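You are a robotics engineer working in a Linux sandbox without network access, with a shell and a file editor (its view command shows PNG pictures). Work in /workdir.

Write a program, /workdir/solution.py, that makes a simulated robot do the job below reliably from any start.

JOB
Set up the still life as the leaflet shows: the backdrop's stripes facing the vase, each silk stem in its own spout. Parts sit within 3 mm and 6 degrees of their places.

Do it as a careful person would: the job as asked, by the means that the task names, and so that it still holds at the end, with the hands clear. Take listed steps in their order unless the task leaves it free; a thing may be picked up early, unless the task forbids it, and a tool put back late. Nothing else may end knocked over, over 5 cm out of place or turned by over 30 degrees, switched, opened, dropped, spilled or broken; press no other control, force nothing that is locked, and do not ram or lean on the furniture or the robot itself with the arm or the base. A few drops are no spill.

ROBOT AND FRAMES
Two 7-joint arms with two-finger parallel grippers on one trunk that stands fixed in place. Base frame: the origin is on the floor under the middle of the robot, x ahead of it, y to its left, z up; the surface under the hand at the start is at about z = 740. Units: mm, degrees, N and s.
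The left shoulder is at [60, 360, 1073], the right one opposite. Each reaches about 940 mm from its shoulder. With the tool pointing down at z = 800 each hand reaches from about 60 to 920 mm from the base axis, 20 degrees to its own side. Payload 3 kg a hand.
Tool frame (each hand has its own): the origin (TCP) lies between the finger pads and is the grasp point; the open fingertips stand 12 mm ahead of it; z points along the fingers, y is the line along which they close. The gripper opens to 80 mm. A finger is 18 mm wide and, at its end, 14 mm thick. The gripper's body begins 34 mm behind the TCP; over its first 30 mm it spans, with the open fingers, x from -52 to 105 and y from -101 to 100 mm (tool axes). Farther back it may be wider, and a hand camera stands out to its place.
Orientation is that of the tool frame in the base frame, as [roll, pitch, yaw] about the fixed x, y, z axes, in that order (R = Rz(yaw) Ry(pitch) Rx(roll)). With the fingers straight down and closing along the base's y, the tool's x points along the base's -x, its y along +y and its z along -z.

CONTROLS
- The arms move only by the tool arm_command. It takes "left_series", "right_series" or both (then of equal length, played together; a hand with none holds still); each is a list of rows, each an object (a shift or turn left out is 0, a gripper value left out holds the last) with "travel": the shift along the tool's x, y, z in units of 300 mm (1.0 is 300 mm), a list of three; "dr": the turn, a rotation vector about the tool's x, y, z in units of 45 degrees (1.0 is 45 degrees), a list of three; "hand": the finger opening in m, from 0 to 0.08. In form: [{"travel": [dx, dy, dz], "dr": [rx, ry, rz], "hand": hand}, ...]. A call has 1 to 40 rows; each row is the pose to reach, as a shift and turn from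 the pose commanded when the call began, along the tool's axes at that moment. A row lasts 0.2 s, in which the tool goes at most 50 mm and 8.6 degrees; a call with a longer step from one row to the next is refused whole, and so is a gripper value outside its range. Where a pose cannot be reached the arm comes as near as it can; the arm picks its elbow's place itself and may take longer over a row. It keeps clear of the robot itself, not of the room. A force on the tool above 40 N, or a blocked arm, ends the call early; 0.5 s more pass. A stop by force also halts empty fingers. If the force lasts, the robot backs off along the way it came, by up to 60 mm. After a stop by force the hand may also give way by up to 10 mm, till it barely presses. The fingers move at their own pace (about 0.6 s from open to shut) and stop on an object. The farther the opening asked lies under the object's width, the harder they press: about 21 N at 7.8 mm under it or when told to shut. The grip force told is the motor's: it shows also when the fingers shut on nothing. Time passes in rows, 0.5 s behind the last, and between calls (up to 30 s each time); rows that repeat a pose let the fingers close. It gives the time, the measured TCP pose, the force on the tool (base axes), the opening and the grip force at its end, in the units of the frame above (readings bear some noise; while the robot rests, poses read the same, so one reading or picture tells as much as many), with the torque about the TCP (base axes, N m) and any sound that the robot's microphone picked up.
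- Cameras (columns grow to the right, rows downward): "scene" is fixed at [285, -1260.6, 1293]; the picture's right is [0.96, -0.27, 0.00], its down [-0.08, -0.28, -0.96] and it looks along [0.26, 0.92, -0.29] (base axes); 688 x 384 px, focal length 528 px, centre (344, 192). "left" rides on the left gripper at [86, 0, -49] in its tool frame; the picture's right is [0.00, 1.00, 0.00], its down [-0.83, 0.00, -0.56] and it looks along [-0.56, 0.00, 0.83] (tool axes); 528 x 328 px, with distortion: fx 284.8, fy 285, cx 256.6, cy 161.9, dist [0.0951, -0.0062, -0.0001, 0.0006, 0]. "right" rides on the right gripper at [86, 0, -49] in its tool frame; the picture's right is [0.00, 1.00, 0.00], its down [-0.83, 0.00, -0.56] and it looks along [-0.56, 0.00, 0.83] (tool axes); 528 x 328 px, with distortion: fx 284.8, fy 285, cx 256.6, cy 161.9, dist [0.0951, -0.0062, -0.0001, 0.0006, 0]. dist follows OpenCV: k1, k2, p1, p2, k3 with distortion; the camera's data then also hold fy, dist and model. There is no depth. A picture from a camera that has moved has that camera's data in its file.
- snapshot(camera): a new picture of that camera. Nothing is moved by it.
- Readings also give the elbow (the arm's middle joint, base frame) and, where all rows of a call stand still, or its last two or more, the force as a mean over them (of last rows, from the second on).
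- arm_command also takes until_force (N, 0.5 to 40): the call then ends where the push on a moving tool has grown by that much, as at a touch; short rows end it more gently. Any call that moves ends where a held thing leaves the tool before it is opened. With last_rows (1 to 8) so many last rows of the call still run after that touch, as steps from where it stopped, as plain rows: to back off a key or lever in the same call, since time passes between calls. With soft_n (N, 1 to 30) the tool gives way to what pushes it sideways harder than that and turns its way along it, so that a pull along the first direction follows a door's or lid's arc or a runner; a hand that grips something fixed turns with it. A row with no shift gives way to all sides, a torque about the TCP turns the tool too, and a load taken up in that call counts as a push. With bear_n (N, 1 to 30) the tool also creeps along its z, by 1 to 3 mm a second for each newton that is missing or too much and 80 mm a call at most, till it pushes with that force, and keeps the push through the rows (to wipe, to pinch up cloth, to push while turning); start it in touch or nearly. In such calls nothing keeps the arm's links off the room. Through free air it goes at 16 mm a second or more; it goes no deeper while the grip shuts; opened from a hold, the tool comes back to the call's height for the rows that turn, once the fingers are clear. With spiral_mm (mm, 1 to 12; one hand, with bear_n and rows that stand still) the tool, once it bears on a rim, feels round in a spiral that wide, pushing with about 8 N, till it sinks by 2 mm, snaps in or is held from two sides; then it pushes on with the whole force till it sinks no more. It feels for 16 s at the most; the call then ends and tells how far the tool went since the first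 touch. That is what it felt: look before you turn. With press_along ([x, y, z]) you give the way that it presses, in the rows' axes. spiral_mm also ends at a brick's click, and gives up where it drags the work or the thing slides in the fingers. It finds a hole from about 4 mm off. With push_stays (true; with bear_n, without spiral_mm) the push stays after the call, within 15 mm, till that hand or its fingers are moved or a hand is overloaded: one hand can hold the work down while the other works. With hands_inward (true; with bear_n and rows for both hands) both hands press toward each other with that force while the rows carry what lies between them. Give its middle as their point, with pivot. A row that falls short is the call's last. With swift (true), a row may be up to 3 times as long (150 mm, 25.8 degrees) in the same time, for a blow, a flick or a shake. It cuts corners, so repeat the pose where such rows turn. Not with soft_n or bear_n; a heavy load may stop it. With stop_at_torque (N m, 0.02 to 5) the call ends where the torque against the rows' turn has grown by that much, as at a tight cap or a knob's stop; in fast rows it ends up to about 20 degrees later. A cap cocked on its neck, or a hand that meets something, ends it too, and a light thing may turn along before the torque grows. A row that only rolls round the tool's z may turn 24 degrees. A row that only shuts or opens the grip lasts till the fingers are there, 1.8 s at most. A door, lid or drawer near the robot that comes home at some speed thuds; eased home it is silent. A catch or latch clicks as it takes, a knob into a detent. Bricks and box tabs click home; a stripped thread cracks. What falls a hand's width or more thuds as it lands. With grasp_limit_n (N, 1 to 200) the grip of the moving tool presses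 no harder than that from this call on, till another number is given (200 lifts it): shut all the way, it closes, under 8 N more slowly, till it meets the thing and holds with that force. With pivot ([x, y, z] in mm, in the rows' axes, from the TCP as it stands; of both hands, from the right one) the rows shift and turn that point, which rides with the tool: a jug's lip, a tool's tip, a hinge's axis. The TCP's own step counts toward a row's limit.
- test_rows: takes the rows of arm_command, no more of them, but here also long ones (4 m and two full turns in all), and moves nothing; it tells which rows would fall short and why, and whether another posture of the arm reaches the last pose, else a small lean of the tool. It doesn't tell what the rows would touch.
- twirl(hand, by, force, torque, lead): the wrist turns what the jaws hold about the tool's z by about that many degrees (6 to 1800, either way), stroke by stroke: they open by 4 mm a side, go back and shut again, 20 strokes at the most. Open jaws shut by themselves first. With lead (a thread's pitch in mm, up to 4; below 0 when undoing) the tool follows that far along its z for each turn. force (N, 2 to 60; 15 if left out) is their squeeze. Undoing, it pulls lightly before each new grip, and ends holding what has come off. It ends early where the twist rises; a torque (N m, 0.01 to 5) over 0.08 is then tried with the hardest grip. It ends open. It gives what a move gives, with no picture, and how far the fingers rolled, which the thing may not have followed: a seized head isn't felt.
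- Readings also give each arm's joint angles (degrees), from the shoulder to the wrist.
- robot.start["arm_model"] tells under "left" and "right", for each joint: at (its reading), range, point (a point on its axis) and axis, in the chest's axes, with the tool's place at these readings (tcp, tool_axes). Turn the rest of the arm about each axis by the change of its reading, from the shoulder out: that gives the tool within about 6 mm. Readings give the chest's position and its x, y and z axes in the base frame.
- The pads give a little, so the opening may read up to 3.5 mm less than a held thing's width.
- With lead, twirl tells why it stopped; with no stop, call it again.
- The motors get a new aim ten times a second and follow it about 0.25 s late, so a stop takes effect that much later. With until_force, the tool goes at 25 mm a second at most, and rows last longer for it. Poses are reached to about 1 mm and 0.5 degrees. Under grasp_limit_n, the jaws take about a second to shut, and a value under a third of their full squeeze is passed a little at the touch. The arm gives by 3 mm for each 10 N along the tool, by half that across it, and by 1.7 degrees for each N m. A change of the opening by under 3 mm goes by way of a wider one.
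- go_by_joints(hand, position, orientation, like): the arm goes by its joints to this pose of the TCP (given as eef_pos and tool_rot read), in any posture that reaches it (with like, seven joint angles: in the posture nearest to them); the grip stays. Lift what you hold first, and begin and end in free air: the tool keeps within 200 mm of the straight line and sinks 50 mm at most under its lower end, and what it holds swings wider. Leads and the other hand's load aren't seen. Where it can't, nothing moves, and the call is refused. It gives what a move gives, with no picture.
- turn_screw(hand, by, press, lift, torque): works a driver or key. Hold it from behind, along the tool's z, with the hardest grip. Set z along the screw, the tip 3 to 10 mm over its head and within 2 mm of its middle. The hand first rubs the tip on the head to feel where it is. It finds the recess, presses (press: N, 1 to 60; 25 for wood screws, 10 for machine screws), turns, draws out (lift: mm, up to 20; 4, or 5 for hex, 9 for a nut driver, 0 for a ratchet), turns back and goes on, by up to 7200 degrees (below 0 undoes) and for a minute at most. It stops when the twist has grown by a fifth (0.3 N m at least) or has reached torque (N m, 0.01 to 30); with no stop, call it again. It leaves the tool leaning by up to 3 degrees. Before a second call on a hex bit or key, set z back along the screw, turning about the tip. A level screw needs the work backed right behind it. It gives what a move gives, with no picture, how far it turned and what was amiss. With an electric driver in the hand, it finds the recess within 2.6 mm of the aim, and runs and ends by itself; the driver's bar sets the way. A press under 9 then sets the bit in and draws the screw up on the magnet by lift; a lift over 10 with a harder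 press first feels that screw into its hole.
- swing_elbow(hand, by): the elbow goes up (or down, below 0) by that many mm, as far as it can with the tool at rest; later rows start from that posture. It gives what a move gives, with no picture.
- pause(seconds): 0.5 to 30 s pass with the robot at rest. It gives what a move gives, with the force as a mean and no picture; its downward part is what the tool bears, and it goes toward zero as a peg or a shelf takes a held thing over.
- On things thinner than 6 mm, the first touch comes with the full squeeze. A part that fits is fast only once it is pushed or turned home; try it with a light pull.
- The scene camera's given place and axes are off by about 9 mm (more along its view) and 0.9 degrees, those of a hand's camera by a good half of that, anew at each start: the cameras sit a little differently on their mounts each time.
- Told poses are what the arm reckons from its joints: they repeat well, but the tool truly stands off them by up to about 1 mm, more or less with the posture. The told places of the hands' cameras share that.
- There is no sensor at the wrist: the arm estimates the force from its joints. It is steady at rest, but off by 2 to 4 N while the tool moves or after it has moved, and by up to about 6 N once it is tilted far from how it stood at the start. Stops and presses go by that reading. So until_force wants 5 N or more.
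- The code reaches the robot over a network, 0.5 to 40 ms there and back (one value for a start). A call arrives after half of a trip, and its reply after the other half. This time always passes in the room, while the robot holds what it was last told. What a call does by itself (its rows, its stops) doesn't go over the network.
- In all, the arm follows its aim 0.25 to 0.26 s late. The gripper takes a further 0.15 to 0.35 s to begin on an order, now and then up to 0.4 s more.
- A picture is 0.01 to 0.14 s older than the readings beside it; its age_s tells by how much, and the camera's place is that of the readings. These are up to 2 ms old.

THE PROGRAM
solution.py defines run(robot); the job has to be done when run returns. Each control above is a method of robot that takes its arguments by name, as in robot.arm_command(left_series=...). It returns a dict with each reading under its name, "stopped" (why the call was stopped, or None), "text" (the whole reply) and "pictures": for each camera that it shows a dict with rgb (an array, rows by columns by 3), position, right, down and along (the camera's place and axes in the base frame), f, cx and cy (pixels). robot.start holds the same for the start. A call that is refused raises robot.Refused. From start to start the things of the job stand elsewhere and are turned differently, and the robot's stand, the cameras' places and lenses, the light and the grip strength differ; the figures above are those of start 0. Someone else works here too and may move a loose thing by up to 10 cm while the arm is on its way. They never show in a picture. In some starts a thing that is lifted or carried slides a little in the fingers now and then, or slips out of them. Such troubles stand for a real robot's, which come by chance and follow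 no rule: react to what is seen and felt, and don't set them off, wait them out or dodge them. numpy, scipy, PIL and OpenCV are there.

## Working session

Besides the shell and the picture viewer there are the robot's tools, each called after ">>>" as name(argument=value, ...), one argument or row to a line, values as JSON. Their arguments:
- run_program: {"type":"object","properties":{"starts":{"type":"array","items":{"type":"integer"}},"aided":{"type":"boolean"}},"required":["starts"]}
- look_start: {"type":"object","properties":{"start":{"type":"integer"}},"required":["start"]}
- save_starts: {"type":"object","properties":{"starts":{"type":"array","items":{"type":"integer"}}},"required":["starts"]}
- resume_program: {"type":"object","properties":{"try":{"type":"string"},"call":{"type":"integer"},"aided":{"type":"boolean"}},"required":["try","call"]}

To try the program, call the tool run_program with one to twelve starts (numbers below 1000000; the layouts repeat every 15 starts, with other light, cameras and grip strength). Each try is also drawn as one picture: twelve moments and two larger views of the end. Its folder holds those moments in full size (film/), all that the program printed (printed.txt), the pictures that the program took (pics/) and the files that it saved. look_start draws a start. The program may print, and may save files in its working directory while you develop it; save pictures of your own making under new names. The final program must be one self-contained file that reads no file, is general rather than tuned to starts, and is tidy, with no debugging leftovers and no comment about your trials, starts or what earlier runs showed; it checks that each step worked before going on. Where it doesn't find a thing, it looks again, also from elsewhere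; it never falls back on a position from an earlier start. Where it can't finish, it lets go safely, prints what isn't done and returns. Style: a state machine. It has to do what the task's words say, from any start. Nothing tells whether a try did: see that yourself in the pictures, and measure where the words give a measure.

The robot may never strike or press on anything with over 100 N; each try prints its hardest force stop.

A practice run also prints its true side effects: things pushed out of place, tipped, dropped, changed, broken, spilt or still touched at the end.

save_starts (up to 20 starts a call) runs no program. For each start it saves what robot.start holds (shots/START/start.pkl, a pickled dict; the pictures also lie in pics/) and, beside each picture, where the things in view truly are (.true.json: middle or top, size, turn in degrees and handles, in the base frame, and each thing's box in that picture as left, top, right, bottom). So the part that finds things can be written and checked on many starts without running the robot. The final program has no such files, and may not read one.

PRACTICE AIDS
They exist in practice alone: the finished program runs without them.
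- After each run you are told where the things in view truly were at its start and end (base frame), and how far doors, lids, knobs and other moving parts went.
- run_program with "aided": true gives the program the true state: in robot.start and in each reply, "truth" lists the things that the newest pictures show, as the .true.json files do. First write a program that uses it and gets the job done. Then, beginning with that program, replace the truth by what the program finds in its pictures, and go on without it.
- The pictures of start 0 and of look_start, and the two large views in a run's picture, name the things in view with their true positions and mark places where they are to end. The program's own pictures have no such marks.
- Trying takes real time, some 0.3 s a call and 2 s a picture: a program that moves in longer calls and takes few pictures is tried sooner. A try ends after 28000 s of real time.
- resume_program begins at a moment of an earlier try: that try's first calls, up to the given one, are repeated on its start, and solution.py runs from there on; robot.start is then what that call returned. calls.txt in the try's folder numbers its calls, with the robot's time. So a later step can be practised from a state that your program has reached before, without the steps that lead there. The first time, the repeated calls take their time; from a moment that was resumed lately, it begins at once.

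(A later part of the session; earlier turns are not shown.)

```bash
cd /workdir/dev; cat src/c_view.py; cat xlog.py; cat ed.py; cat lg lq
```

```text
# ---------------------------------------------------------------- pictures and model fitting

# Hues: shares of red over green and of green over blue, the distances at which they fade, pixels to grow by.
HUES = {"rose": (0.25, -0.08, 0.07, 0.11, 0), "poppy": (0.28, 0.18, 0.08, 0.14, 0), "daisy": (0.08, 0.27, 0.05, 0.1, 1),
        "fern": (-0.19, 0.17, 0.07, 0.12, 0), "sprig": (-0.065, 0.3, 0.06, 0.11, 0),
        "china": (0.004, 0.008, 0.016, 0.03, 0), "pale": (0, 0, 0.03, 0.05, 0)}


def ramp(x, zero, one):
    return np.clip((x - zero) / (one - zero), 0, 1)


class View:
    """One picture with its camera. Colours are balanced so that the stage is neutral."""

    def __init__(self, picture, mount=np.eye(4), white=np.ones(3)):
        self.raw = picture["rgb"].astype(np.float32)
        self.white = np.asarray(white, np.float32)
        self.told = pose(picture["position"], axes(picture["along"], np.array(picture["right"], float)))
        self.T = self.told @ mount
        self.f = np.array([picture["f"], picture.get("fy", picture["f"])])
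        self.centre = np.array([picture["cx"], picture["cy"]])
        self.dist = np.array(picture.get("dist", np.zeros(5)), float)
        self.size = np.array(self.raw.shape[1::-1])
        self.open_to = np.full(self.raw.shape[:2], 1e4, np.float32)
        self.channels = {}

    @property
    def eye(self):
        return self.T[:3, 3]

    def carried(self, motion):
        """The same picture as a view of a thing that has made this motion since."""
        view = copy.copy(self)
        view.T = motion @ self.T
        return view

    def behind(self, spheres):
        """The same view without what these balls cover."""
        view = copy.copy(self)
        view.open_to = self.open_to.copy()
        depth = self.depth(spheres[:, :3])
        for k in np.nonzero(depth > spheres[:, 3] + 10)[0]:
            middle = np.clip(self.project(spheres[k, :3]), -3000, 3000).astype(int)
            mask = cv2.circle(np.zeros(self.open_to.shape, np.uint8), middle.tolist(),
                              int(self.f[0] * spheres[k, 3] / depth[k] + 2), 1, -1)
            np.minimum(view.open_to, depth[k] - spheres[k, 3], out=view.open_to, where=mask > 0)
        return view

    def depth(self, points):
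        return (points - self.eye) @ self.T[:3, 2]

    def project(self, points):
        c = (np.asarray(points, float) - self.eye) @ self.T[:3, :3]
        z = np.maximum(c[..., 2], 1.0)
        x, y = c[..., 0] / z, c[..., 1] / z
        r = np.minimum(x * x + y * y, 2.0)
        k1, k2, p1, p2, k3 = self.dist
        g = 1 + r * (k1 + r * (k2 + r * k3))
        bent = [x * g + 2 * p1 * x * y + p2 * (r + 2 * x * x), y * g + p1 * (r + 2 * y * y) + 2 * p2 * x * y]
        return np.stack(bent, -1) * self.f + self.centre

    def rays(self, pixels):
        K = np.array([[self.f[0], 0, self.centre[0]], [0, self.f[1], self.centre[1]], [0, 0, 1]])
        flat = cv2.undistortPoints(np.asarray(pixels, float).reshape(-1, 1, 2), K, self.dist).reshape(-1, 2)
        return unit(np.c_[flat, np.ones(len(flat))] @ self.T[:3, :3].T)

    def at(self, image, pixels):
        return map_coordinates(image, [pixels[..., 1], pixels[..., 0]], order=1, mode="nearest")

    def shows(self, pixels, depth):
        """Which points lie in the picture with no known thing before them."""
        inside = ((pixels >= 2) & (pixels < self.size - 3)).all(-1) & (depth > 30)
        i = np.where(inside[..., None], pixels + 0.5, 0).astype(int)
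        return inside & (self.open_to[i[..., 1], i[..., 0]] > depth)

    def sample(self, image, points):
        """The picture's values at these points, and which of them are in view."""
        pixels = self.project(points)
        i = np.clip(pixels + 0.5, 0, self.size - 1).astype(int)
        return image[i[..., 1], i[..., 0]], self.shows(pixels, self.depth(points))

    def hull(self, points, border):
        """The pixels that a convex thing covers."""
        points, mask = points[self.depth(points) > 5], np.zeros(self.open_to.shape, np.uint8)
        if len(points) > 2:
            hull = cv2.convexHull(np.clip(self.project(points), -3000, 3000).astype(np.int32))
            cv2.polylines(cv2.fillConvexPoly(mask, hull, 1), [hull], True, 1, 2 * border + 1)
        return mask > 0

    def cover(self, blocks):
        """Notes how far the view is open before it meets these blocks."""
        rays = self.rays(lattice((0, 0), self.size - 1, 3))
        reach = np.full(len(rays), 1e4)
        for T, half, _ in blocks:
            start, way = apply(inv(T), self.eye), rays @ T[:3, :3] + 1e-9
            one, two = (-half - start) / way, (half - start) / way
            enter, leave = np.minimum(one, two).max(1), np.maximum(one, two).min(1)
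            reach = np.where((enter < leave) & (enter > 0), np.minimum(reach, enter + 14), reach)
        reach = (reach * (rays @ self.T[:3, 2])).reshape(-(-(self.size[0] - 1) // 3) + 1, -1).T
        self.open_to = np.minimum(self.open_to, cv2.resize(cv2.dilate(reach.astype(np.float32), None), tuple(self.size)))

    def channel(self, name):
        """A picture of how much each pixel has of one colour, little changed by shade."""
        if name not in self.channels:
            r, g, b = cv2.GaussianBlur(self.raw / self.white, (0, 0), 0.6).transpose(2, 0, 1)
            total = r + g + b + 30
            if name in HUES:
                red, yellow, near, far, grown = HUES[name]
                image = ramp(np.hypot((r - g) / total - red, (g - b) / total - yellow), far, near)
                self.channels[name] = cv2.dilate(image, None, iterations=grown)
            else:
                self.channels[name] = {
                    "dark": lambda: -0.3 * np.log(total),
                    "white": lambda: 0.3 * np.log((np.minimum(np.minimum(r, g), b) + 20) / (np.median(b) + 20)),
                    "blue": lambda: (b - (r + g) / 2) / total,
                    "green": lambda: (g - np.maximum(r, b)) / total,
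                    "yellow": lambda: (np.minimum(r, g) - b) / total,
                    "stalk": lambda: ramp(cv2.dilate(self.channel("green"), None), 0.01, 0.045),
                    "glaze": lambda: ramp(self.channel("blue"), 0.08, 0.16),
                }[name]()
        return self.channels[name]


class Shape:
    """A part's looks: convex pieces whose outline shows in one colour, and marks on it.

    A mark is (points, colour, width, facing): a band of that width, or with width 0 an edge
    with the colour on its left as seen from the side it faces.
    """

    def __init__(self, pieces, colour, marks=(), step=4.0):
        self.pieces, self.colour, self.marks, self.step = pieces, colour, marks, step

    def outline(self, view, T):
        """Points on the outline, with the outward direction in the picture."""
        hulls, found = [], []
        for piece in self.pieces:
            points = apply(T, piece)
            pixels = view.project(points)
            order = cv2.convexHull(pixels.astype(np.float32), returnPoints=False)[:, 0]
            ring = points[np.r_[order, order[0]]]
            hulls.append(np.cross(ring[:-1] - view.eye, ring[1:] - view.eye))
            run = np.r_[0, np.cumsum(norm(np.diff(ring, axis=0)))]
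            stops = np.arange(self.step / 2, run[-1], self.step)
            k = np.searchsorted(run, stops) - 1
            along = unit(ring[k + 1] - ring[k])
            found.append((ring[k] + along * (stops - run[k])[:, None], along))
        points, along = (np.concatenate(x) for x in zip(*found))
        sight = points - view.eye
        beside = sight + 0.4 * unit(np.cross(along, sight))
        covered = np.any([(beside @ planes.T > 0).all(1) for planes in hulls], axis=0)
        return points[~covered], -along[~covered]

    def is_filled(self, T, views):
        """Whether the colour between its edges bears it out."""
        return True

    def features(self, view, T):
        if self.pieces:
            yield (*self.outline(view, T), self.colour, 0)
        for points, colour, width, facing in self.marks:
            points, along = apply(T, points[0]), points[1] @ T[:3, :3].T
            seen = unit(view.eye - points) @ (T[:3, :3] @ facing) > 0.2
            yield points[seen], along[seen], colour, width


class Rod(Shape):
    """A green stem along z between two heights, with some leaf blades. Its ends count if they are its true ends."""

    def __init__(self, low, high, tip=False, neck=False, blades=()):
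        super().__init__(blades, "green", step=3)
        self.heights = np.arange(low + 2, high - 1, 2.0)
        self.ends = [(low, -1)] * tip + [(high, 1)] * neck

    def is_filled(self, T, views):
        points = T[:3, 3] + self.heights[4:-1, None] * T[:3, 2]
        green = np.concatenate([values[seen] for values, seen in (v.sample(v.channel("stalk"), points) for v in views)])
        return green.sum() > 0.55 * len(green)

    def features(self, view, T):
        axis = T[:3, 2]
        middles = T[:3, 3] + self.heights[:, None] * axis
        side = STEM_RADIUS * unit(np.cross(axis, middles - view.eye))
        points, along = [middles + side, middles - side], [-axis + 0 * side, axis + 0 * side]
        for height, outward in self.ends:
            sight = unit(T[:3, 3] + height * axis - view.eye)
            side = unit(np.cross(axis, sight))
            if outward < 0 or sight @ axis > -0.35:
                rim = 1.6 * np.sign(sight @ axis) * np.cross(side, axis) * (outward < 0)
                points.append(T[:3, 3] + height * axis + rim + np.linspace(-0.6, 0.6, 4)[:, None] * side)
                along.append(np.tile(outward * side, (4, 1)))
        yield np.concatenate(points), np.concatenate(along), "green", 0
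        yield from super().features(view, T)


def curve(*strands):
    """Points along some polylines, with their directions."""
    return (np.concatenate([(s[1:] + s[:-1]) / 2 for s in strands]),
            np.concatenate([unit(np.diff(s, axis=0)) for s in strands]))


def loop(points):
    return np.r_[points, points[:1]]


def feel_edges(view, points, along, colour, width, reach):
    """Looks across each model point for its edge or band, up to reach pixels away.

    Returns the points in view, the pixels' change across the edge per mm, the offsets and strengths.
    """
    pixels = view.project(points)
    seen = view.shows(pixels, view.depth(points))
    points, along, pixels = points[seen], along[seen], pixels[seen]
    tangent = unit(view.project(points + 0.1 * along) - pixels)
    normal = np.c_[-tangent[:, 1], tangent[:, 0]]
    slope = np.stack([((view.project(points + 0.1 * e) - pixels) * normal).sum(1) for e in np.eye(3)], 1) / 0.1
    steps = np.arange(-reach - 0.5, reach + 0.6, 0.5)
    spots = pixels[:, None] + steps[None, :, None] * normal[:, None]
    image = view.channel(colour)

    def profile(offset):
        at = spots + (normal * np.reshape(offset, (-1, 1)))[:, None]
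        return sum(view.at(image, at + s * tangent[:, None]) for s in (-1, 0, 1)) / 3

    if width:
        half = np.maximum(width / 2 * norm(slope), 0.9)
        fall, rise = profile(half - 1) - profile(half + 1), profile(1 - half) - profile(-half - 1)
        response = (fall + rise) / 2 - 0.25 * abs(fall - rise)
    else:
        response = profile(-1) - profile(1)
    response = response * view.shows(spots, view.depth(points)[:, None] - 30 * (view.depth(points)[:, None] > 90))
    best = np.argmax((response * (1 - 0.4 * (steps / (reach + 0.5)) ** 2))[:, 1:-1], 1) + 1
    a, b, c = (response[np.arange(len(points)), best + k] for k in (-1, 0, 1))
    bend = np.minimum(a + c - 2 * b, -1e-9)
    offset = steps[best] + 0.5 * np.clip((a - c) / (2 * bend), -1, 1)
    return points, slope, offset, np.maximum(b, 0)


def measure(shape, T, view, reach):
    found = [feel_edges(view, *feature, reach) for feature in shape.features(view, T)]
    weights = [np.minimum(f[3] / max(np.quantile(f[3], 0.5), 0.008), 1) ** 2 if len(f[3]) else f[3] for f in found]
    points, slope, offset, strength = (np.concatenate(x) for x in zip(*found))
    return points, slope, offset, np.concatenate(weights) * np.where(strength > 0.012, 1, 0.15)


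def edges_met(shape, T, view):
    """For each point of a shape that is in view, whether its edge is found there."""
    _, _, offset, weight = measure(shape, T, view, 2)
    return (abs(offset) < 1.0) & (weight > 0.15)


def fit(shape, T, views, spread, reaches=(8, 5, 3, 2, 2), wobble=0.0, mount=None):
    """Moves a shape from T onto its edges in the views; returns its pose and the share of edges met.

    spread: how far it may be off, along and about its own axes. wobble: how far each camera may be
    off its told place; the views are corrected. mount: how far all may be off alike on their mount.
    """
    sway = [wobble] * 3 + [wobble / 6] * 3
    sigma = np.maximum(np.r_[spread, np.zeros(6) if mount is None else mount, sway * len(views)], 1e-4)
    x = np.zeros(len(sigma))
    start, placed, share = T, [v.T for v in views], 0.0
    for reach in reaches:
        rows, offsets, weights = [], [], []
        for k, view in enumerate(views):
            points, slope, offset, weight = measure(shape, T, view, reach)
            J = np.zeros((len(points), len(x)))
            for first, frame, sign in ((0, T, 1), (6, view.T, -1), (12 + 6 * k, view.T, -1)):
                J[:, first:first + 3] = sign * slope @ frame[:3, :3]
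                J[:, first + 3:first + 6] = sign * np.radians(np.cross(points - frame[:3, 3], slope) @ frame[:3, :3])
            rows.append(J), offsets.append(offset), weights.append(weight)
        J, offset, weight = np.concatenate(rows), np.concatenate(offsets), np.concatenate(weights)
        if len(J) < 8:
            return T, 0.0
        step = np.zeros(len(x))
        for scale in np.geomspace(reach, reach / 5, 5):
            w = weight / (1 + ((offset - J @ step) / scale) ** 2) ** 2 / (0.5 + scale) ** 2
            step = np.linalg.solve((J.T * w) @ J + np.diag(sigma ** -2.0), (J.T * w) @ offset - x / sigma ** 2)
        x += step
        moves = [pose(m[:3], from_rotvec(m[3:])) for m in x.reshape(-1, 6)]
        T = start @ moves[0]
        for view, before, move in zip(views, placed, moves[2:]):
            view.T = before @ moves[1] @ move
        share = float(np.mean((abs(offset - J @ step) < 1.0) & (weight > 0.15)))
    if mount is not None:
        return T, share, moves[1]
    return T, share


def evidence(views, poses, probes):
    """For each pose, how well the colours at its probe points bear it out. A probe is (points, colour, weight)."""
    poses, score = np.asarray(poses), np.zeros(len(poses))
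    for points, colour, weight in probes:
        places = points @ poses[:, :3, :3].transpose(0, 2, 1) + poses[:, None, :3, 3]
        middles = places.mean(1)
        total, count = np.zeros(places.shape[:2]), np.zeros(places.shape[:2])
        for view in views:
            near = (abs(view.project(middles) - view.centre) < view.size / 2 + 90).all(1)
            values, seen = view.sample(view.channel(colour), places[near])
            total[near] += values * seen
            count[near] += seen
        score = score + weight * (total / (count + 0.5)).mean(1)
    return score


def peaks(poses, scores, count, apart):
    """The best poses that keep apart from each other."""
    scores, best = scores.copy(), []
    while len(best) < count and scores.max() > 0:
        best.append(poses[np.argmax(scores)])
        scores[norm(poses[:, :3, 3] - best[-1][:3, 3]) < apart] = 0
    return best


def spread_out(frame, low, high, step, yaws=(0,)):
    """Upright poses all over a box."""
    places = lattice(low, high, step)
    poses = np.repeat(np.array([pose(R=turn(Z, yaw)) for yaw in yaws])[:, None], len(places), 1)
    poses[:, :, :3, 3] = places
    return frame @ poses.reshape(-1, 4, 4)


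import pickle,time,os,traceback
np.set_printoptions(suppress=True,precision=2,linewidth=200)
_T0=time.time(); FITS=[]; TRUTH={}; JOB=[None]; NAMES={id(STAGE):'stage',id(LEAFLET):'leaflet'}; NV=[0]
for _n,_p in PARTS.items(): NAMES[id(_p.sunk_shape)]=_n+"_seated"; NAMES[id(getattr(_p,"mouth",0))]="mouth"; NAMES[id(_p.shape)]=_n
def _d(*a): print('  .',*a,file=DBG); DBG.flush()
DBG=open('debug.txt','w')
_print=print
def print(*a,**k):
    _print(*a,**k)
    if 'file' not in k: _print('!!',*a,file=DBG)
def _rel(T):
    j=JOB[0]; T=T if j.stage is None else inv(j.stage)@T
    return f'{T[:3,3].round(1)} z{T[:3,2].round(3)} y{T[:3,1].round(2)}'
def slim(v):
    d=dict(v.__dict__); d['channels']={}; d['raw']=v.raw.astype(np.uint8); d['open_to']=v.open_to.astype(np.float16); return d
_look=Arm.look
def _l(self,*a):
    v=_look(self,*a); v.hand=self.name; v.tool=self.T; v.n=NV[0]; NV[0]+=1
    pickle.dump(slim(v),open(f'v{v.n:03}.pkl','wb'))
    s=v.T[:3,2]; _d(f'view {v.n} {self.name} az{np.degrees(np.arctan2(s[1],s[0])):.0f} el{-np.degrees(np.arcsin(s[2])):.0f} eye',(v.eye-(0 if JOB[0].stage is None else JOB[0].stage[:3,3])).round())
    return v
Arm.look=_l
_fit=fit
def fit(shape,T,views,spread,*a,**k):
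    before=[v.T for v in views]; r=_fit(shape,T,views,spread,*a,**k); nm=NAMES.get(id(shape),'rod')
    FITS.append(dict(name=nm,T0=T,T=r[0],share=r[1],views=[v.n for v in views],before=before,after=[v.T for v in views],white=[v.white for v in views],state=STATE[0]))
    if STATE[0] not in('survey','search'):
        _d(f'fit#{len(FITS)-1} {nm} v{[v.n for v in views]} sh{r[1]:.2f} met{[int(edges_met(shape,r[0],v).sum()) for v in views]} d{(inv(T)@r[0])[:3,3].round(1)} r{rotvec(inv(T)@r[0]).round(1)}',_rel(r[0]))
    return r
STATE=['']; CALLS=[0]; LAST=[0]
STEP=['']; AIDED=[False]; LOGGED={}
FULL=dict(backdrop='striped backdrop',vase='flat vase',lid='five spout lid',sprig='silk leaf sprig',fern='silk fern',rose='silk rose',daisy='silk daisy',poppy='silk poppy')
def note_truth(r):
    j=JOB[0]
    for t in r.get('truth') or []:
        TRUTH[t['name']]=t; AIDED[0]=True; n=t['name']; o=LOGGED.setdefault(n,t)
        if j.move and FULL[j.move.name]==n and STATE[0] not in('inspect_part','fetch','check'): LOGGED[n]=t
        elif j.stage is not None and (norm(np.subtract(o['centre'],t['centre']))>1.2 or n in('silk fern','silk leaf sprig') and abs(o['yaw']-t['yaw'])>2):
            _d('MOVED',n,(np.array(o['centre'])-j.stage[:3,3]).round(1),o['yaw'],'->',(np.array(t['centre'])-j.stage[:3,3]).round(1),t['yaw'],t.get('tilt')); LOGGED[n]=t
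class Spy:
    def __init__(s,r): s.r=r; s.Refused=r.Refused; s.start=r.start
    def __getattr__(s,n):
        f=getattr(s.r,n)
        def g(**k):
            CALLS[0]+=1; time_cpu=min(30,time.process_time()-LAST[0])
            try: r=f(**k)
            except s.Refused as e: _d('REFUSED',n,str(e)[:150]); raise
            LAST[0]=time.process_time()
            note_truth(r)
            j=JOB[0]; m=j.move
            if n=='arm_command' and m and AIDED[0] and (m.part.is_leaf and STATE[0] in('grasp','leave') or m.name=='backdrop' and STATE[0]=='leave'):
                note_truth(s.r.snapshot(camera='scene')); CALLS[0]+=1; t=TRUTH.get(FULL[m.name]); j.readings.update({k_:v for k_,v in r.items() if k_!='pictures'})
                H=m.held; y=H[:3,1]*np.sign(H[1,1])
                if t: STEP[0]=f"T{(np.array(t['centre'])-j.stage[:3,3]).round(1)} yaw{t['yaw']:.0f} B{(apply(H,m.part.middle)-j.stage[:3,3]).round(1)} yaw{np.degrees(np.arctan2(-y[1],-y[0])):.0f}"
            if n=='arm_command':
                h='left' if 'left_series' in k else 'right'
                _d(f'#{CALLS[0]} cmd {h} rows{len(k[h+"_series"])} op{r[h+"_opening"]} F{r[h+"_contact_force"]}',STEP[0],(r.get('stopped') or '').replace('the force on the tool changed by as much as was asked','TOUCH').split(';')[0][:110],r.get('sound') or ''); STEP[0]=''
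            elif n=='go_by_joints':
                a=JOB[0].arms[k['hand']]; q0,t0=a.q,a.readings['time']; a.note(r); extra=r['time']-t0-(time_cpu)-.7-abs(a.q-q0).max()/43; err=abs(a.q-k['like']).max()
                if len(a.load) or err>6 or extra>1.5 or r.get('stopped') or r.get('sound'):
                    _d(f'#{CALLS[0]} swing {k["hand"]} to',apply(inv(JOB[0].stage)@a.T,a.load[:,:3].mean(0)).round() if len(a.load) else '',f'err{err:.0f} extra{extra:+.1f}','DETOUR' if extra>1.0 or err>10 else '',f'op{a.opening}',r.get('stopped') or '',r.get('sound') or '')
            elif r.get('stopped') or r.get('sound'): _d(f'#{CALLS[0]}',n,r.get('stopped'),r.get('sound'))
            return r
        return g
def _wrap(n):
    f=getattr(Job,n)
    def g(self):
        STATE[0]=n; m=self.move
        _print(f'{n} #{CALLS[0]} t{self.readings["time"]:.0f} r{time.time()-_T0:.0f} cpu{time.process_time():.0f}',f'{m.name} {m.arm.name} {"seat" if m.to_seat else "ASIDE"} c{m.cost:.0f} o{m.grip.opening} hold{m.hold[:3,3].round(1)} z{m.hold[:3,2].round(2)}' if m and n in('inspect_part','fetch','carry','insert') else '',file=DBG)
        if n=='choose':
            for k,T in self.places.items():
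                if SEEN.get(k) is not T and (k not in SEEN or gap(SEEN[k],T)[0]>1): _d('place',k,_rel(T),'SEATED' if self.is_seated(k) else '',np.round(PARTS[k].misfit(T,self.seat_of(k)),1) if self.seat_of(k) is not None else '')
                if SEEN.get(k) is not T and (k not in SEEN or gap(SEEN[k],T)[0]>1):
                    for nm,t in TRUTH.items():
                        if k in nm and not any(w in nm for w in ('holder','rack')) and not (k=='vase' and 'lid' in nm): _d('   true',nm,(np.array(t['centre'])-self.stage[:3,3]).round(1),t.get('yaw'),t.get('tilt'))
                SEEN[k]=T
        if n in('choose','finish'): pickle.dump(dict(fits=FITS,stage=self.stage,leaflet=self.leaflet,places=self.places),open('fits.pkl','wb'))
        if n=='choose': pickle.dump(dict(stage=self.stage,leaflet=self.leaflet,places=self.places,tried=self.tried,leeway=self.leeway,arms={h:(a.mount,a.white,a.home,a.aim) for h,a in self.arms.items()},model=self.robot.start['arm_model']),open(f'state{CALLS[0]:03}.pkl','wb'))
        return f(self)
    g.__name__=n; setattr(Job,n,g)
SEEN={}
for _n in 'survey search choose reconsider inspect_part fetch grasp examine carry lay_down leave_aside align insert leave check review recover finish'.split(): _wrap(_n)
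def run(robot):
    st=None
    if os.path.exists('/workdir/dev/resume.txt') and robot.start['time']>1:
        st=pickle.load(open(open('/workdir/dev/resume.txt').read().strip(),'rb')); robot.start['arm_model']=st['model']
    j=JOB[0]=Job(Spy(robot))
    if st:
        j.stage,j.leaflet,j.places,j.tried=st['stage'],st['leaflet'],st['places'],st['tried']; j.calibrated=list(HANDS); j.leeway=st.get('leeway',j.leeway)
        for h,a in j.arms.items(): a.mount,a.white,a.home,a.aim=st['arms'][h]
        j.survey=j.choose
    try: j.run()
    except Exception: print(traceback.format_exc())
    pickle.dump(dict(fits=FITS,stage=j.stage,leaflet=j.leaflet,places=j.places),open('fits.pkl','wb'))
    _print('stage',j.stage[:3,3],'calls',CALLS[0],'real',round(time.time()-_T0))
def sub(f,a,b):
    f='/workdir/dev/src/'+{'a':'a_head','b':'b_arm','c':'c_view','d':'d_parts','e':'e_find','f':'f_bench','g':'g_plan','h':'h_job'}[f]+'.py'
    s=open(f).read(); assert s.count(a)==1,(f,s.count(a),a); open(f,'w').write(s.replace(a,b,1))
def cut(f,a,b,new):
    f='/workdir/dev/src/'+{'a':'a_head','b':'b_arm','c':'c_view','d':'d_parts','e':'e_find','f':'f_bench','g':'g_plan','h':'h_job'}[f]+'.py'
    s=open(f).read(); assert s.count(a)==1,(f,s.count(a),a); i=s.index(a); j=s.index(b,i+1) if b else len(s); open(f,'w').write(s[:i]+new+s[j:])
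#!/bin/bash
# lg RUN from-pattern lines [width]
awk -v p="$2" '$0~p{f=1} f' /workdir/runs/*$1/debug.txt | grep -v 'fit#.* rod ' | sed 's/  */ /g; s/\[ /[/g; s/ \]/]/g; s/stopped in row/STOP row/; s/the force on the tool changed by as much as was asked.*//' | head -$3 | cut -c1-${4:-130}
#!/bin/bash
# lq RUN from-pattern lines [width]: without fits, views
awk -v p="$2" '$0~p{f=1} f' /workdir/runs/*$1/debug.txt | grep -v 'fit#\| view \|gouache' | sed 's/  */ /g; s/\[ /[/g; s/ \]/]/g; s/stopped in row/STOP row/; s/ t[0-9]* r[0-9]* cpu[0-9]*//' | head -$3 | cut -c1-${4:-130}
```

```bash
cd /workdir/dev; cat t66.py; ls ../runs | awk -F_ '{print $1}' | uniq -c | tail -8; grep -n "align" ../runs/038_start418/debug.txt | tail -5
```

```text
import re,glob,sys,collections
C=collections.Counter(); H=collections.Counter(); A=collections.Counter()
for run in sorted(glob.glob('/workdir/runs/'+sys.argv[1]+'_*/debug.txt')):
    txt=open(run).read(); S=re.split(r'\n(?=[a-z_]+ #)',txt)
    for k,s in enumerate(S):
        w=s.split()
        if w[0]=='search': H[s.count('. view')]+=1
        if w[0]=='insert':
            name=w[5]; t=s.count('TOUCH'); cmds=s.count(' cmd '); nxt=S[k+1].split()[0]
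            if name not in('backdrop','vase','lid'):
                rows=[(int(a),int(b or 0)) for a,b in re.findall(r'rows(\d+) [^\n]*?(?:stopped in row (\d+)[^\n]*)?(?:\n|$)',s) if int(a)>12]
                passes=S[k-1].count(' cmd ')
                A[passes,len(rows)>1]+=1
                C[name,len(rows),nxt]+=1
                if len(rows)>1: print(run[14:26],name,'passes',passes,rows,nxt,'|',[x for x in re.findall(r'!! (.*)',''.join(S[k:k+4]))])
print(sorted(C.items())); print('views per search',H); print('align passes, caught',sorted(A.items()))
     12 031
      1 032
     12 033
      6 034
     12 035
     12 036
      1 037
     12 038
345:align #392 t584 r907 cpu45 
406:align #445 t673 r1020 cpu51 
457:align #501 t758 r1126 cpu57 
507:align #549 t831 r1217 cpu61 
559:align #602 t897 r1305 cpu66 
```

```bash
cd /workdir/dev; cat src/e_find.py; sed -n 1,140p src/b_arm.py
```

```text
# ---------------------------------------------------------------- finding things in pictures

def rim(low, high, step):
    """Points round a level rectangle."""
    points = lattice(low, high, step)
    return points[np.isclose(points[:, :2], low[:2]).any(1) | np.isclose(points[:, :2], high[:2]).any(1)]


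def find_stage(view):
    probes = [(rim((-66, -130, 0), (40, 130, 0), 35), "white", 1),
              (rim((-100, -165, BOARD_LEVEL), (108, 165, BOARD_LEVEL), 40), "white", -0.7),
              (apply(RING, oval(24.5, 40.6, 2.6, 16)), "white", -0.3)]
    poses = spread_out(pose((0, 0, STAGE_HEIGHT)), (480, -300, 0), (900, 300, 0), 8, (-10, 0, 10))
    for guess in peaks(poses, evidence([view], poses, probes), 4, 30):
        T, share = fit(STAGE, guess, [view], (15, 15, 6, 0.5, 0.5, 6), (12, 8, 5, 3, 2, 2))
        if share > 0.45:
            return pose((*T[:2, 3], STAGE_HEIGHT), axes(Z, T[:3, 0]))
    return None


def find_leaflet(views, stage):
    inside = np.r_[line((0, -200, 5), (0, 200, 5), 25), line((0, 204, 5), (0, 204, 120), 25)]
    probes = [(apply(LEAFLET_LEAN, inside), "white", 1),
              (np.r_[line((-9, -200, 0), (-9, 200, 0), 25), line((-4, 222, 0), (40, 222, 0), 9)], "white", -1)]
    poses = spread_out(stage, (130, -310, TABLE_LEVEL), (260, -200, TABLE_LEVEL), 5, range(-10, 11, 2))
    guess = poses[np.argmax(evidence(views, poses, probes))]
    T, share = fit(LEAFLET, guess, views, (6, 10, 0, 0, 0, 2), (6, 4, 3, 2))
    return T if share > 0.2 else None


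def views_of(views, T, part, count=5):
    """The nearest few views that show a part."""
    points = apply(T, part.balls[:, :3])
    shown = [(view.shows(view.project(points), view.depth(points)).mean(), view) for view in views]
    shown = [(norm(view.eye - points.mean(0)) / share, k, view) for k, (share, view) in enumerate(shown) if share > 0.3]
    return [view for *_, view in sorted(shown)[:count]]


def refit(part, T, views, loose=3.0, shape=None, wobble=0.7):
    """A part's pose as the views show it, if it is about at T; else None."""
    spread = [loose] * 5 + [0 if isinstance(part, Flower) else 2 * loose]
    wobble *= len(views) > 1
    T, share = fit(shape or part.shape, T, views, spread, (12, 8, 5, 3, 2, 2), wobble)
    if part.ends and shape is None:
        shifts = np.arange(-1.0, 1.01, 1 / 32) * part.middle[2] / 3
        shift = shifts[np.argmax(evidence(views, [T @ pose(s * Z) for s in shifts], part.ends) - 0.12 * abs(shifts / shifts[0]))]
        other = fit(part.shape, T @ pose(shift * Z), views, spread, (5, 3, 2, 2), wobble)
        T, share = other if abs(shift) < 4 or other[1] > share - 0.08 else (T, share)
    if share < 0.35 or not (shape or part.shape).is_filled(T, views):
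        return None
    return T if shape else part.sharpened(T, views, loose)


def find_backdrop(views, stage):
    """In the holder or the slot, either way round."""
    part = PARTS["backdrop"]
    poses = np.array([stage @ place @ pose(y * Y) @ half for place in (HOLDER, SLOT)
                      for y in range(-100, 101, 4) for half in Part.twins])
    facing = [[view for view in views if unit(view.eye - apply(T, part.middle)) @ T[:3, 0] < -0.25] for T in poses]
    scores = [evidence(near, [T], part.probes)[0] for T, near in zip(poses, facing)]
    best = np.argmax(scores)
    near = views_of(facing[best], poses[best], part)
    return refit(part, poses[best], near, 4, part.sunk_shape) if scores[best] > 0.5 and near else None


def standing(stage, low, high, step, yaws):
    """Upright poses all over a rectangle, each on the table, the board or the stage."""
    poses = spread_out(np.eye(4), (*low, TABLE_LEVEL), (*high, TABLE_LEVEL), step, yaws)
    for low, high in (BOARD, PLINTH):
        poses[((poses[:, :2, 3] > low[:2]) & (poses[:, :2, 3] < high[:2])).all(1), 2, 3] = high[2]
    return stage @ poses


def find_solid(name, views, stage, room, seat):
    """The vase or the lid: first the likely places, then the best fit among its turns at each."""
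    part, best = PARTS[name], (0.42, None)
    poses = standing(stage, (-270, -480), (340, 480), 12, (0, 60, 120))
    poses = np.array([*poses[room.distance(poses[:, :3, 3] + 30 * Z) > 15], *([] if seat is None else [seat])])
    tilts = [(0, 0, 0)] + [(0, 28, 0), (0, -28, 0), (16, 0, 0), (-16, 0, 0)] * (name == "lid")
    turns = [turn(Z, yaw) @ from_rotvec(tilt) for yaw in range(0, 180, 15) for tilt in tilts]
    for place in peaks(poses, evidence(views, poses, part.probes), 7, 60):
        near = views_of(views, place, part)
        poses = np.array([pose(place[:3, 3] + part.middle + by - R @ part.middle, R)
                          for R in turns for by in lattice((-10, -10, -6), (10, 10, 6), 7)])
        scores = evidence(near, poses, part.probes).reshape(len(turns), -1)
        for k in np.argsort(-scores.max(1))[:4] if len(near) > 1 and best[0] < 0.6 else ():
            guess = poses[k * scores.shape[1] + np.argmax(scores[k])]
            T, share = fit(part.shape, guess, [copy.copy(view) for view in near], (10, 10, 10, 12, 12, 12),
                           (10, 8, 6, 4, 3, 2, 2), wobble=0.7)
            if share > best[0] and evidence(near, [T], part.probes)[0] > 0.6:
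                best = share, T
    return best[1]


def strokes(view, known):
    """Straight green strokes that no known stem explains, each as the normal of its plane of sight and its end rays."""
    mask = (view.channel("green") > 0.018) & (view.open_to > 30)
    for name in set(known) & set(STEMS):
        for low, high, rounding in PARTS[name].boxes:
            mask &= ~view.hull(apply(known[name], corners(np.subtract(low, rounding), np.add(high, rounding))), 3)
    count, labels = cv2.connectedComponents(cv2.dilate(mask.astype(np.uint8), None, iterations=2))
    pixels, labels, found = np.argwhere(mask)[:, ::-1], labels[mask], []
    random = np.random.default_rng(0)
    for label in np.nonzero(np.bincount(labels, minlength=count) > 20)[0]:
        rays = view.rays(pixels[labels == label])
        for _ in range(3):
            if len(rays) < 20:
                break
            normals = unit(np.cross(*rays[random.integers(len(rays), size=(2, 60))]))
            off = abs(rays @ normals.T) * view.f[0]
            near = off[:, np.argmax((off < 2).sum(0) * (norm(normals) > 0.5))] < 5
            for _ in range(2):
                normal, way, _ = np.linalg.eigh(rays[near].T @ rays[near])[1].T
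                near = abs(rays @ normal) * view.f[0] < 4
            run = rays[near] @ way
            if len(run) > 12 and np.ptp(run) * view.f[0] > 14:
                found.append((view, normal, rays[near][[np.argmin(run), np.argmax(run)]]))
            rays = rays[abs(rays @ normal) * view.f[0] > 6]
    return found


def over_table(stage, point):
    x, y, z = apply(inv(stage), point)
    return -300 < x < 420 and -520 < y < 620 and -40 < z < 280


def green_lines(views, stage, known):
    """Lines in space along which the views agree on green: poses at their middles, z along them."""
    poses = []
    for (one, n1, rays1), (two, n2, rays2) in itertools.combinations([s for v in views for s in strokes(v, known)], 2):
        if one is two or norm(np.cross(n1, n2)) < 0.12:
            continue
        way = unit(np.cross(n1, n2))
        ends = np.array([a.eye + rays * ((b.eye - a.eye) @ n / (rays @ n + 1e-9))[:, None]
                         for a, rays, b, n in ((one, rays1, two, n2), (two, rays2, one, n1))])
        run = np.sort(ends @ way, axis=1)
        low, high = run[:, 0].max(), run[:, 1].min()
        middle = ends[0, 0] + way * ((low + high) / 2 - ends[0, 0] @ way)
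        if high - low > 20 and np.ptp(run) < 200 and over_table(stage, middle):
            poses.append(pose(middle, axes(way, -Z if abs(way[2]) < 0.95 else X)))
    if not poses:
        return []
    scores = evidence(views, poses, [(line(-25 * Z, 25 * Z, 5), "stalk", 1)])
    lines = []
    for k in np.argsort(-scores)[:200]:
        ends = apply(poses[k], [-20 * Z, 20 * Z])
        if scores[k] > 0.4 and all(norm(apply(inv(T), ends)[:, :2]).max() > 5 for T in lines):
            lines.append(poses[k])
    return lines[:24]


def find_stems(names, views, stage, known, seats):
    """Tries each stem in the rack's holes, in its seat and along the green lines, to see where it fits best."""
    lines, offers, found = green_lines(views, stage, known), [], {}
    for name in names:
        part = PARTS[name]
        rolls = range(0, 180, 30) if part.is_leaf else (0,)
        holes = [stage @ pose(hole) for hole in RACK_HOLES] + [seats[name]] * (seats[name] is not None)
        groups = [(0.3, [T @ pose(R=from_rotvec(tilt) @ turn(Z, roll)) for roll in rolls
                         for tilt in lattice((-2.5, -2.5, 0), (2.5, 2.5, 0), 2.5)]) for T in holes]
        groups += [(0, [T @ pose(R=turn(X, flip) @ turn(Z, roll)) @ pose(-s * Z) for flip in (0, 180) for roll in rolls
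                        for s in np.arange(8, part.length if part.is_leaf else part.bare, 3)]) for T in lines]
        for bonus, poses in groups:
            scores = evidence(views_of(views, poses[len(poses) // 4], part, 8), poses, part.probes)
            offers.append((scores.max() + bonus, name, poses[np.argmax(scores)], part.sunk_shape if bonus else None))
    for score, name, T, shape in sorted(offers, key=lambda offer: -offer[0]):
        middle = apply(T, PARTS[name].bare / 2 * Z)
        taken = any(norm(apply(inv(K), middle) * [1, 1, 0]) < 3 and norm(apply(K, 70 * Z) - middle) < 80
                    for other, K in {**known, **found}.items() if other in STEMS)
        near = [copy.copy(view) for view in views_of(views, T, PARTS[name])]
        if score > 1.1 and name not in found and not taken and len(near) > 1:
            T = refit(PARTS[name], T, near, 3, shape)
            if T is not None:
                found[name] = T
    return found


def green_spots(views, stage, known):
    """Places at which some picture shows a stroke that is still unexplained, the longest first."""
    spots = []
    for view, _, rays in sorted((s for v in views for s in strokes(v, known)), key=lambda s: s[2][0] @ s[2][1]):
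        ray = rays.mean(0)
        spot = view.eye + ray * (STAGE_HEIGHT - view.eye[2]) / min(ray[2], -1e-3)
        if over_table(stage, spot) and all(norm(spot - other) > 90 for other in spots):
            spots.append(spot)
    return spots[:3]

# ---------------------------------------------------------------- the arms

def angle_about(axis, a, b):
    a = a - (a @ axis)[..., None] * axis
    b = b - (b @ axis)[..., None] * axis
    return np.degrees(np.arctan2(np.cross(a, b) @ axis, (a * b).sum(-1)))


def two_turns(w1, w2, a, b):
    """Both pairs of angles with turn(w1, t1) turn(w2, t2) a = b, for axes square to each other."""
    a = a + 0 * b
    u, v = b @ w1, a @ w2
    rest = (b * b).sum(-1) - u * u - v * v
    side = np.sqrt(np.where(rest >= 0, rest, np.nan))
    for sign in (1, -1):
        mid = u[..., None] * w1 + v[..., None] * w2 + sign * side[..., None] * np.cross(w1, w2)
        yield angle_about(w1, mid, b), angle_about(w2, a, mid)


class Chain:
    """The joints of one arm, kept as they stand when all read zero."""

    # Balls round the links: link, place from the shoulder (y to the inner side), radius.
    BALLS = np.array([
        (0, 0, 0, -290, 105), (0, 0, 0, -190, 75), (0, 0, 0, -100, 70), (0, 0, 55, 0, 72), (0, 0, -55, 0, 72),
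        (1, 0, 0, 90, 70), (1, 0, 0, 160, 64), (2, 10, 0, 230, 66), (2, 82, 52, 316, 64), (2, 82, -52, 316, 64),
        (3, 30, 0, 380, 68), (3, 0, 0, 440, 62), (4, 0, 15, 500, 60), (4, 0, 55, 560, 50), (4, 0, 75, 620, 45),
        (4, 0, 68, 700, 58), (5, 0, 0, 700, 58), (5, -45, 0, 700, 56), (5, -88, 0, 680, 52), (5, -88, 0, 725, 50)])

    def __init__(self, model, chest):
        self.limits = np.array(model["range"])
        self.axis = unit(np.array(model["axis"]) @ chest[:3, :3].T)
        self.point = apply(chest, model["point"])
        tool = chest @ pose(model["tcp"], axes(model["tool_axes"][2], np.array(model["tool_axes"][0])))
        R, t = self.links(-np.array(model["at"]))
        self.axis = np.einsum("kij,kj->ki", R, self.axis)
        self.point = np.einsum("kij,kj->ki", R, self.point) + t
        self.tool = pose(t[6], R[6]) @ tool
        self.ball_link = self.BALLS[:, 0].astype(int)
        self.ball_place = self.point[0] + self.BALLS[:, 1:4] * [1, -np.sign(self.point[0, 1]), 1]

    def links(self, q):
        q = np.asarray(q, float)
        R, t, Rs, ts = np.eye(3), np.zeros(3), [], []
        for k in range(7):
            S = turn(self.axis[k], q[..., k])
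            t = t + (R @ (self.point[k] - S @ self.point[k])[..., None])[..., 0]
            R = R @ S
            Rs.append(R), ts.append(t)
        return np.stack(Rs, -3), np.stack(ts, -2)

    def place(self, q):
        """The tool's place and axes and the middles of the balls, for rows of joint angles."""
        R, t = self.links(q)
        balls = np.einsum("nkij,kj->nki", R[:, self.ball_link], self.ball_place) + t[:, self.ball_link]
        return R[:, 6] @ self.tool[:3, 3] + t[:, 6], R[:, 6] @ self.tool[:3, :3], balls

    def tool_at(self, q):
        p, R, _ = self.place(np.array([q]))
        return pose(p[0], R[0])

    def slack(self, q):
        """Degrees left to the nearest joint stop or to the stretched arm."""
        ends = np.minimum(q - self.limits[:, 0], self.limits[:, 1] - q).min(-1)
        return np.minimum(ends, q[..., 3] - 33)

    def wrists(self, poses):
        """For each tool pose, the wrist's place nearest to the shoulder, and how much farther the arm could stretch."""
        c, way = self.point, poses[:, :3, 2]
        flange = poses[:, :3, 3] - (self.tool[2, 3] - c[4, 2]) * way
        wrist = flange + norm(c[6, :2] - c[4, :2]) * unit(np.cross(np.cross(way, c[0] - flange), way))
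        return wrist, norm(c[3] - c[0]) + norm(c[4] - c[3]) - norm(wrist - c[0])

    def postures(self, T):
        """All joint angles that put the tool at T, for a range of angles of the last joint."""
        w, c = self.axis, self.point
        q7 = np.arange(*self.limits[6], 3.0)
        whole = T @ inv(self.tool)
        R6 = whole[:3, :3] @ turn(w[6], -q7)
        wrist = apply(whole, c[6]) + R6 @ (c[4] - c[6])
        a, b = c[4] - c[3], c[0] - c[3]
        cos = (a @ a + b @ b - norm(wrist - c[0]) ** 2) / (2 * norm(a) * norm(b))
        q4 = (angle_about(w[3], a, b) - np.degrees(np.arccos(np.where(abs(cos) < 1, cos, np.nan)))) % 360
        R4 = turn(w[3], q4)
        from_wrist = np.einsum("kji,kj->ki", R6, c[0] - wrist)
        from_forearm = np.einsum("kji,j->ki", R4, b) - a
        found = []
        for q5, q6 in two_turns(w[4], w[5], from_wrist, from_forearm):
            R3 = R6 @ turn(w[5], -q6) @ turn(w[4], -q5) @ R4.transpose(0, 2, 1)
            for q1, q2 in two_turns(w[0], w[1], w[2], R3 @ w[2]):
                rest = turn(w[1], -q2) @ turn(w[0], -q1) @ R3
                found.append(np.c_[q1, q2, angle_about(w[2], w[1], rest @ w[1]), q4, q5, q6, q7])
        q = np.concatenate(found)
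        q = q[np.isfinite(q).all(1)]
        return q[self.slack(q) > 4]

    def follow(self, q, T):
        """The posture at T that the arm slides into from q, or None."""
        p, R, _ = self.place(np.array([q]))
        for _ in range(8):
            Rs, ts = self.links(q)
            axis = np.einsum("kij,kj->ki", Rs, self.axis)
            arm = p[0] - np.einsum("kij,kj->ki", Rs, self.point) - ts
            J = np.r_[np.radians(np.cross(axis, arm)).T, 5 * axis.T]
            error = np.r_[T[:3, 3] - p[0], 5 * rotvec(T[:3, :3] @ R[0].T)]
            if norm(error) < 0.5:
                return q if self.slack(q) > 3 else None
            q = q + np.clip(J.T @ np.linalg.solve(J @ J.T + 0.02 * np.eye(6), error), -12, 12)
            p, R, _ = self.place(np.array([q]))
        return None


def balls(points, radius):
    points = np.reshape(points, (-1, 3))
    return np.c_[points, np.full(len(points), float(radius))]


NOTHING = np.zeros((0, 4))
PALM = np.concatenate([
    balls(lattice((0, -81, -100), (0, 81, -54), 23), 21), balls(lattice((-12, -78, -40), (12, 78, -40), 24), 6),
    balls(lattice((-40, -6, -74), (-40, 6, -54), 20), 14), balls(line((35, 0, -92), (75, 0, -74), 15), 9),
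    balls((93, 0, -66), 22), balls([(0, 0, -122), (0, 0, -155)], 46), balls([(0, 68, -135), (0, -68, -135)], 26)])
FINGER = np.concatenate([balls(lattice((-5.3, 4, -4), (5.3, 10, 8), 6), 4),
                         balls([(0, 10, -11), (0, 14, -19), (0, 16, -28)], 10)])
TOOL_DOWN = axes(-Z, -X)
FULL_FORCE = 200
CAMERA = pose((86, 0, -49), axes((-0.5625, 0, 0.8268), Y))


def finger_balls(opening):
    finger = FINGER + [0, opening / 2, 0, 0]
    return np.r_[finger, finger * [1, -1, 1, 1]]


def hand_balls(opening, load=NOTHING):
    return np.concatenate([PALM, finger_balls(opening), load])


def block(T, low, high, rounding=0.0):
```

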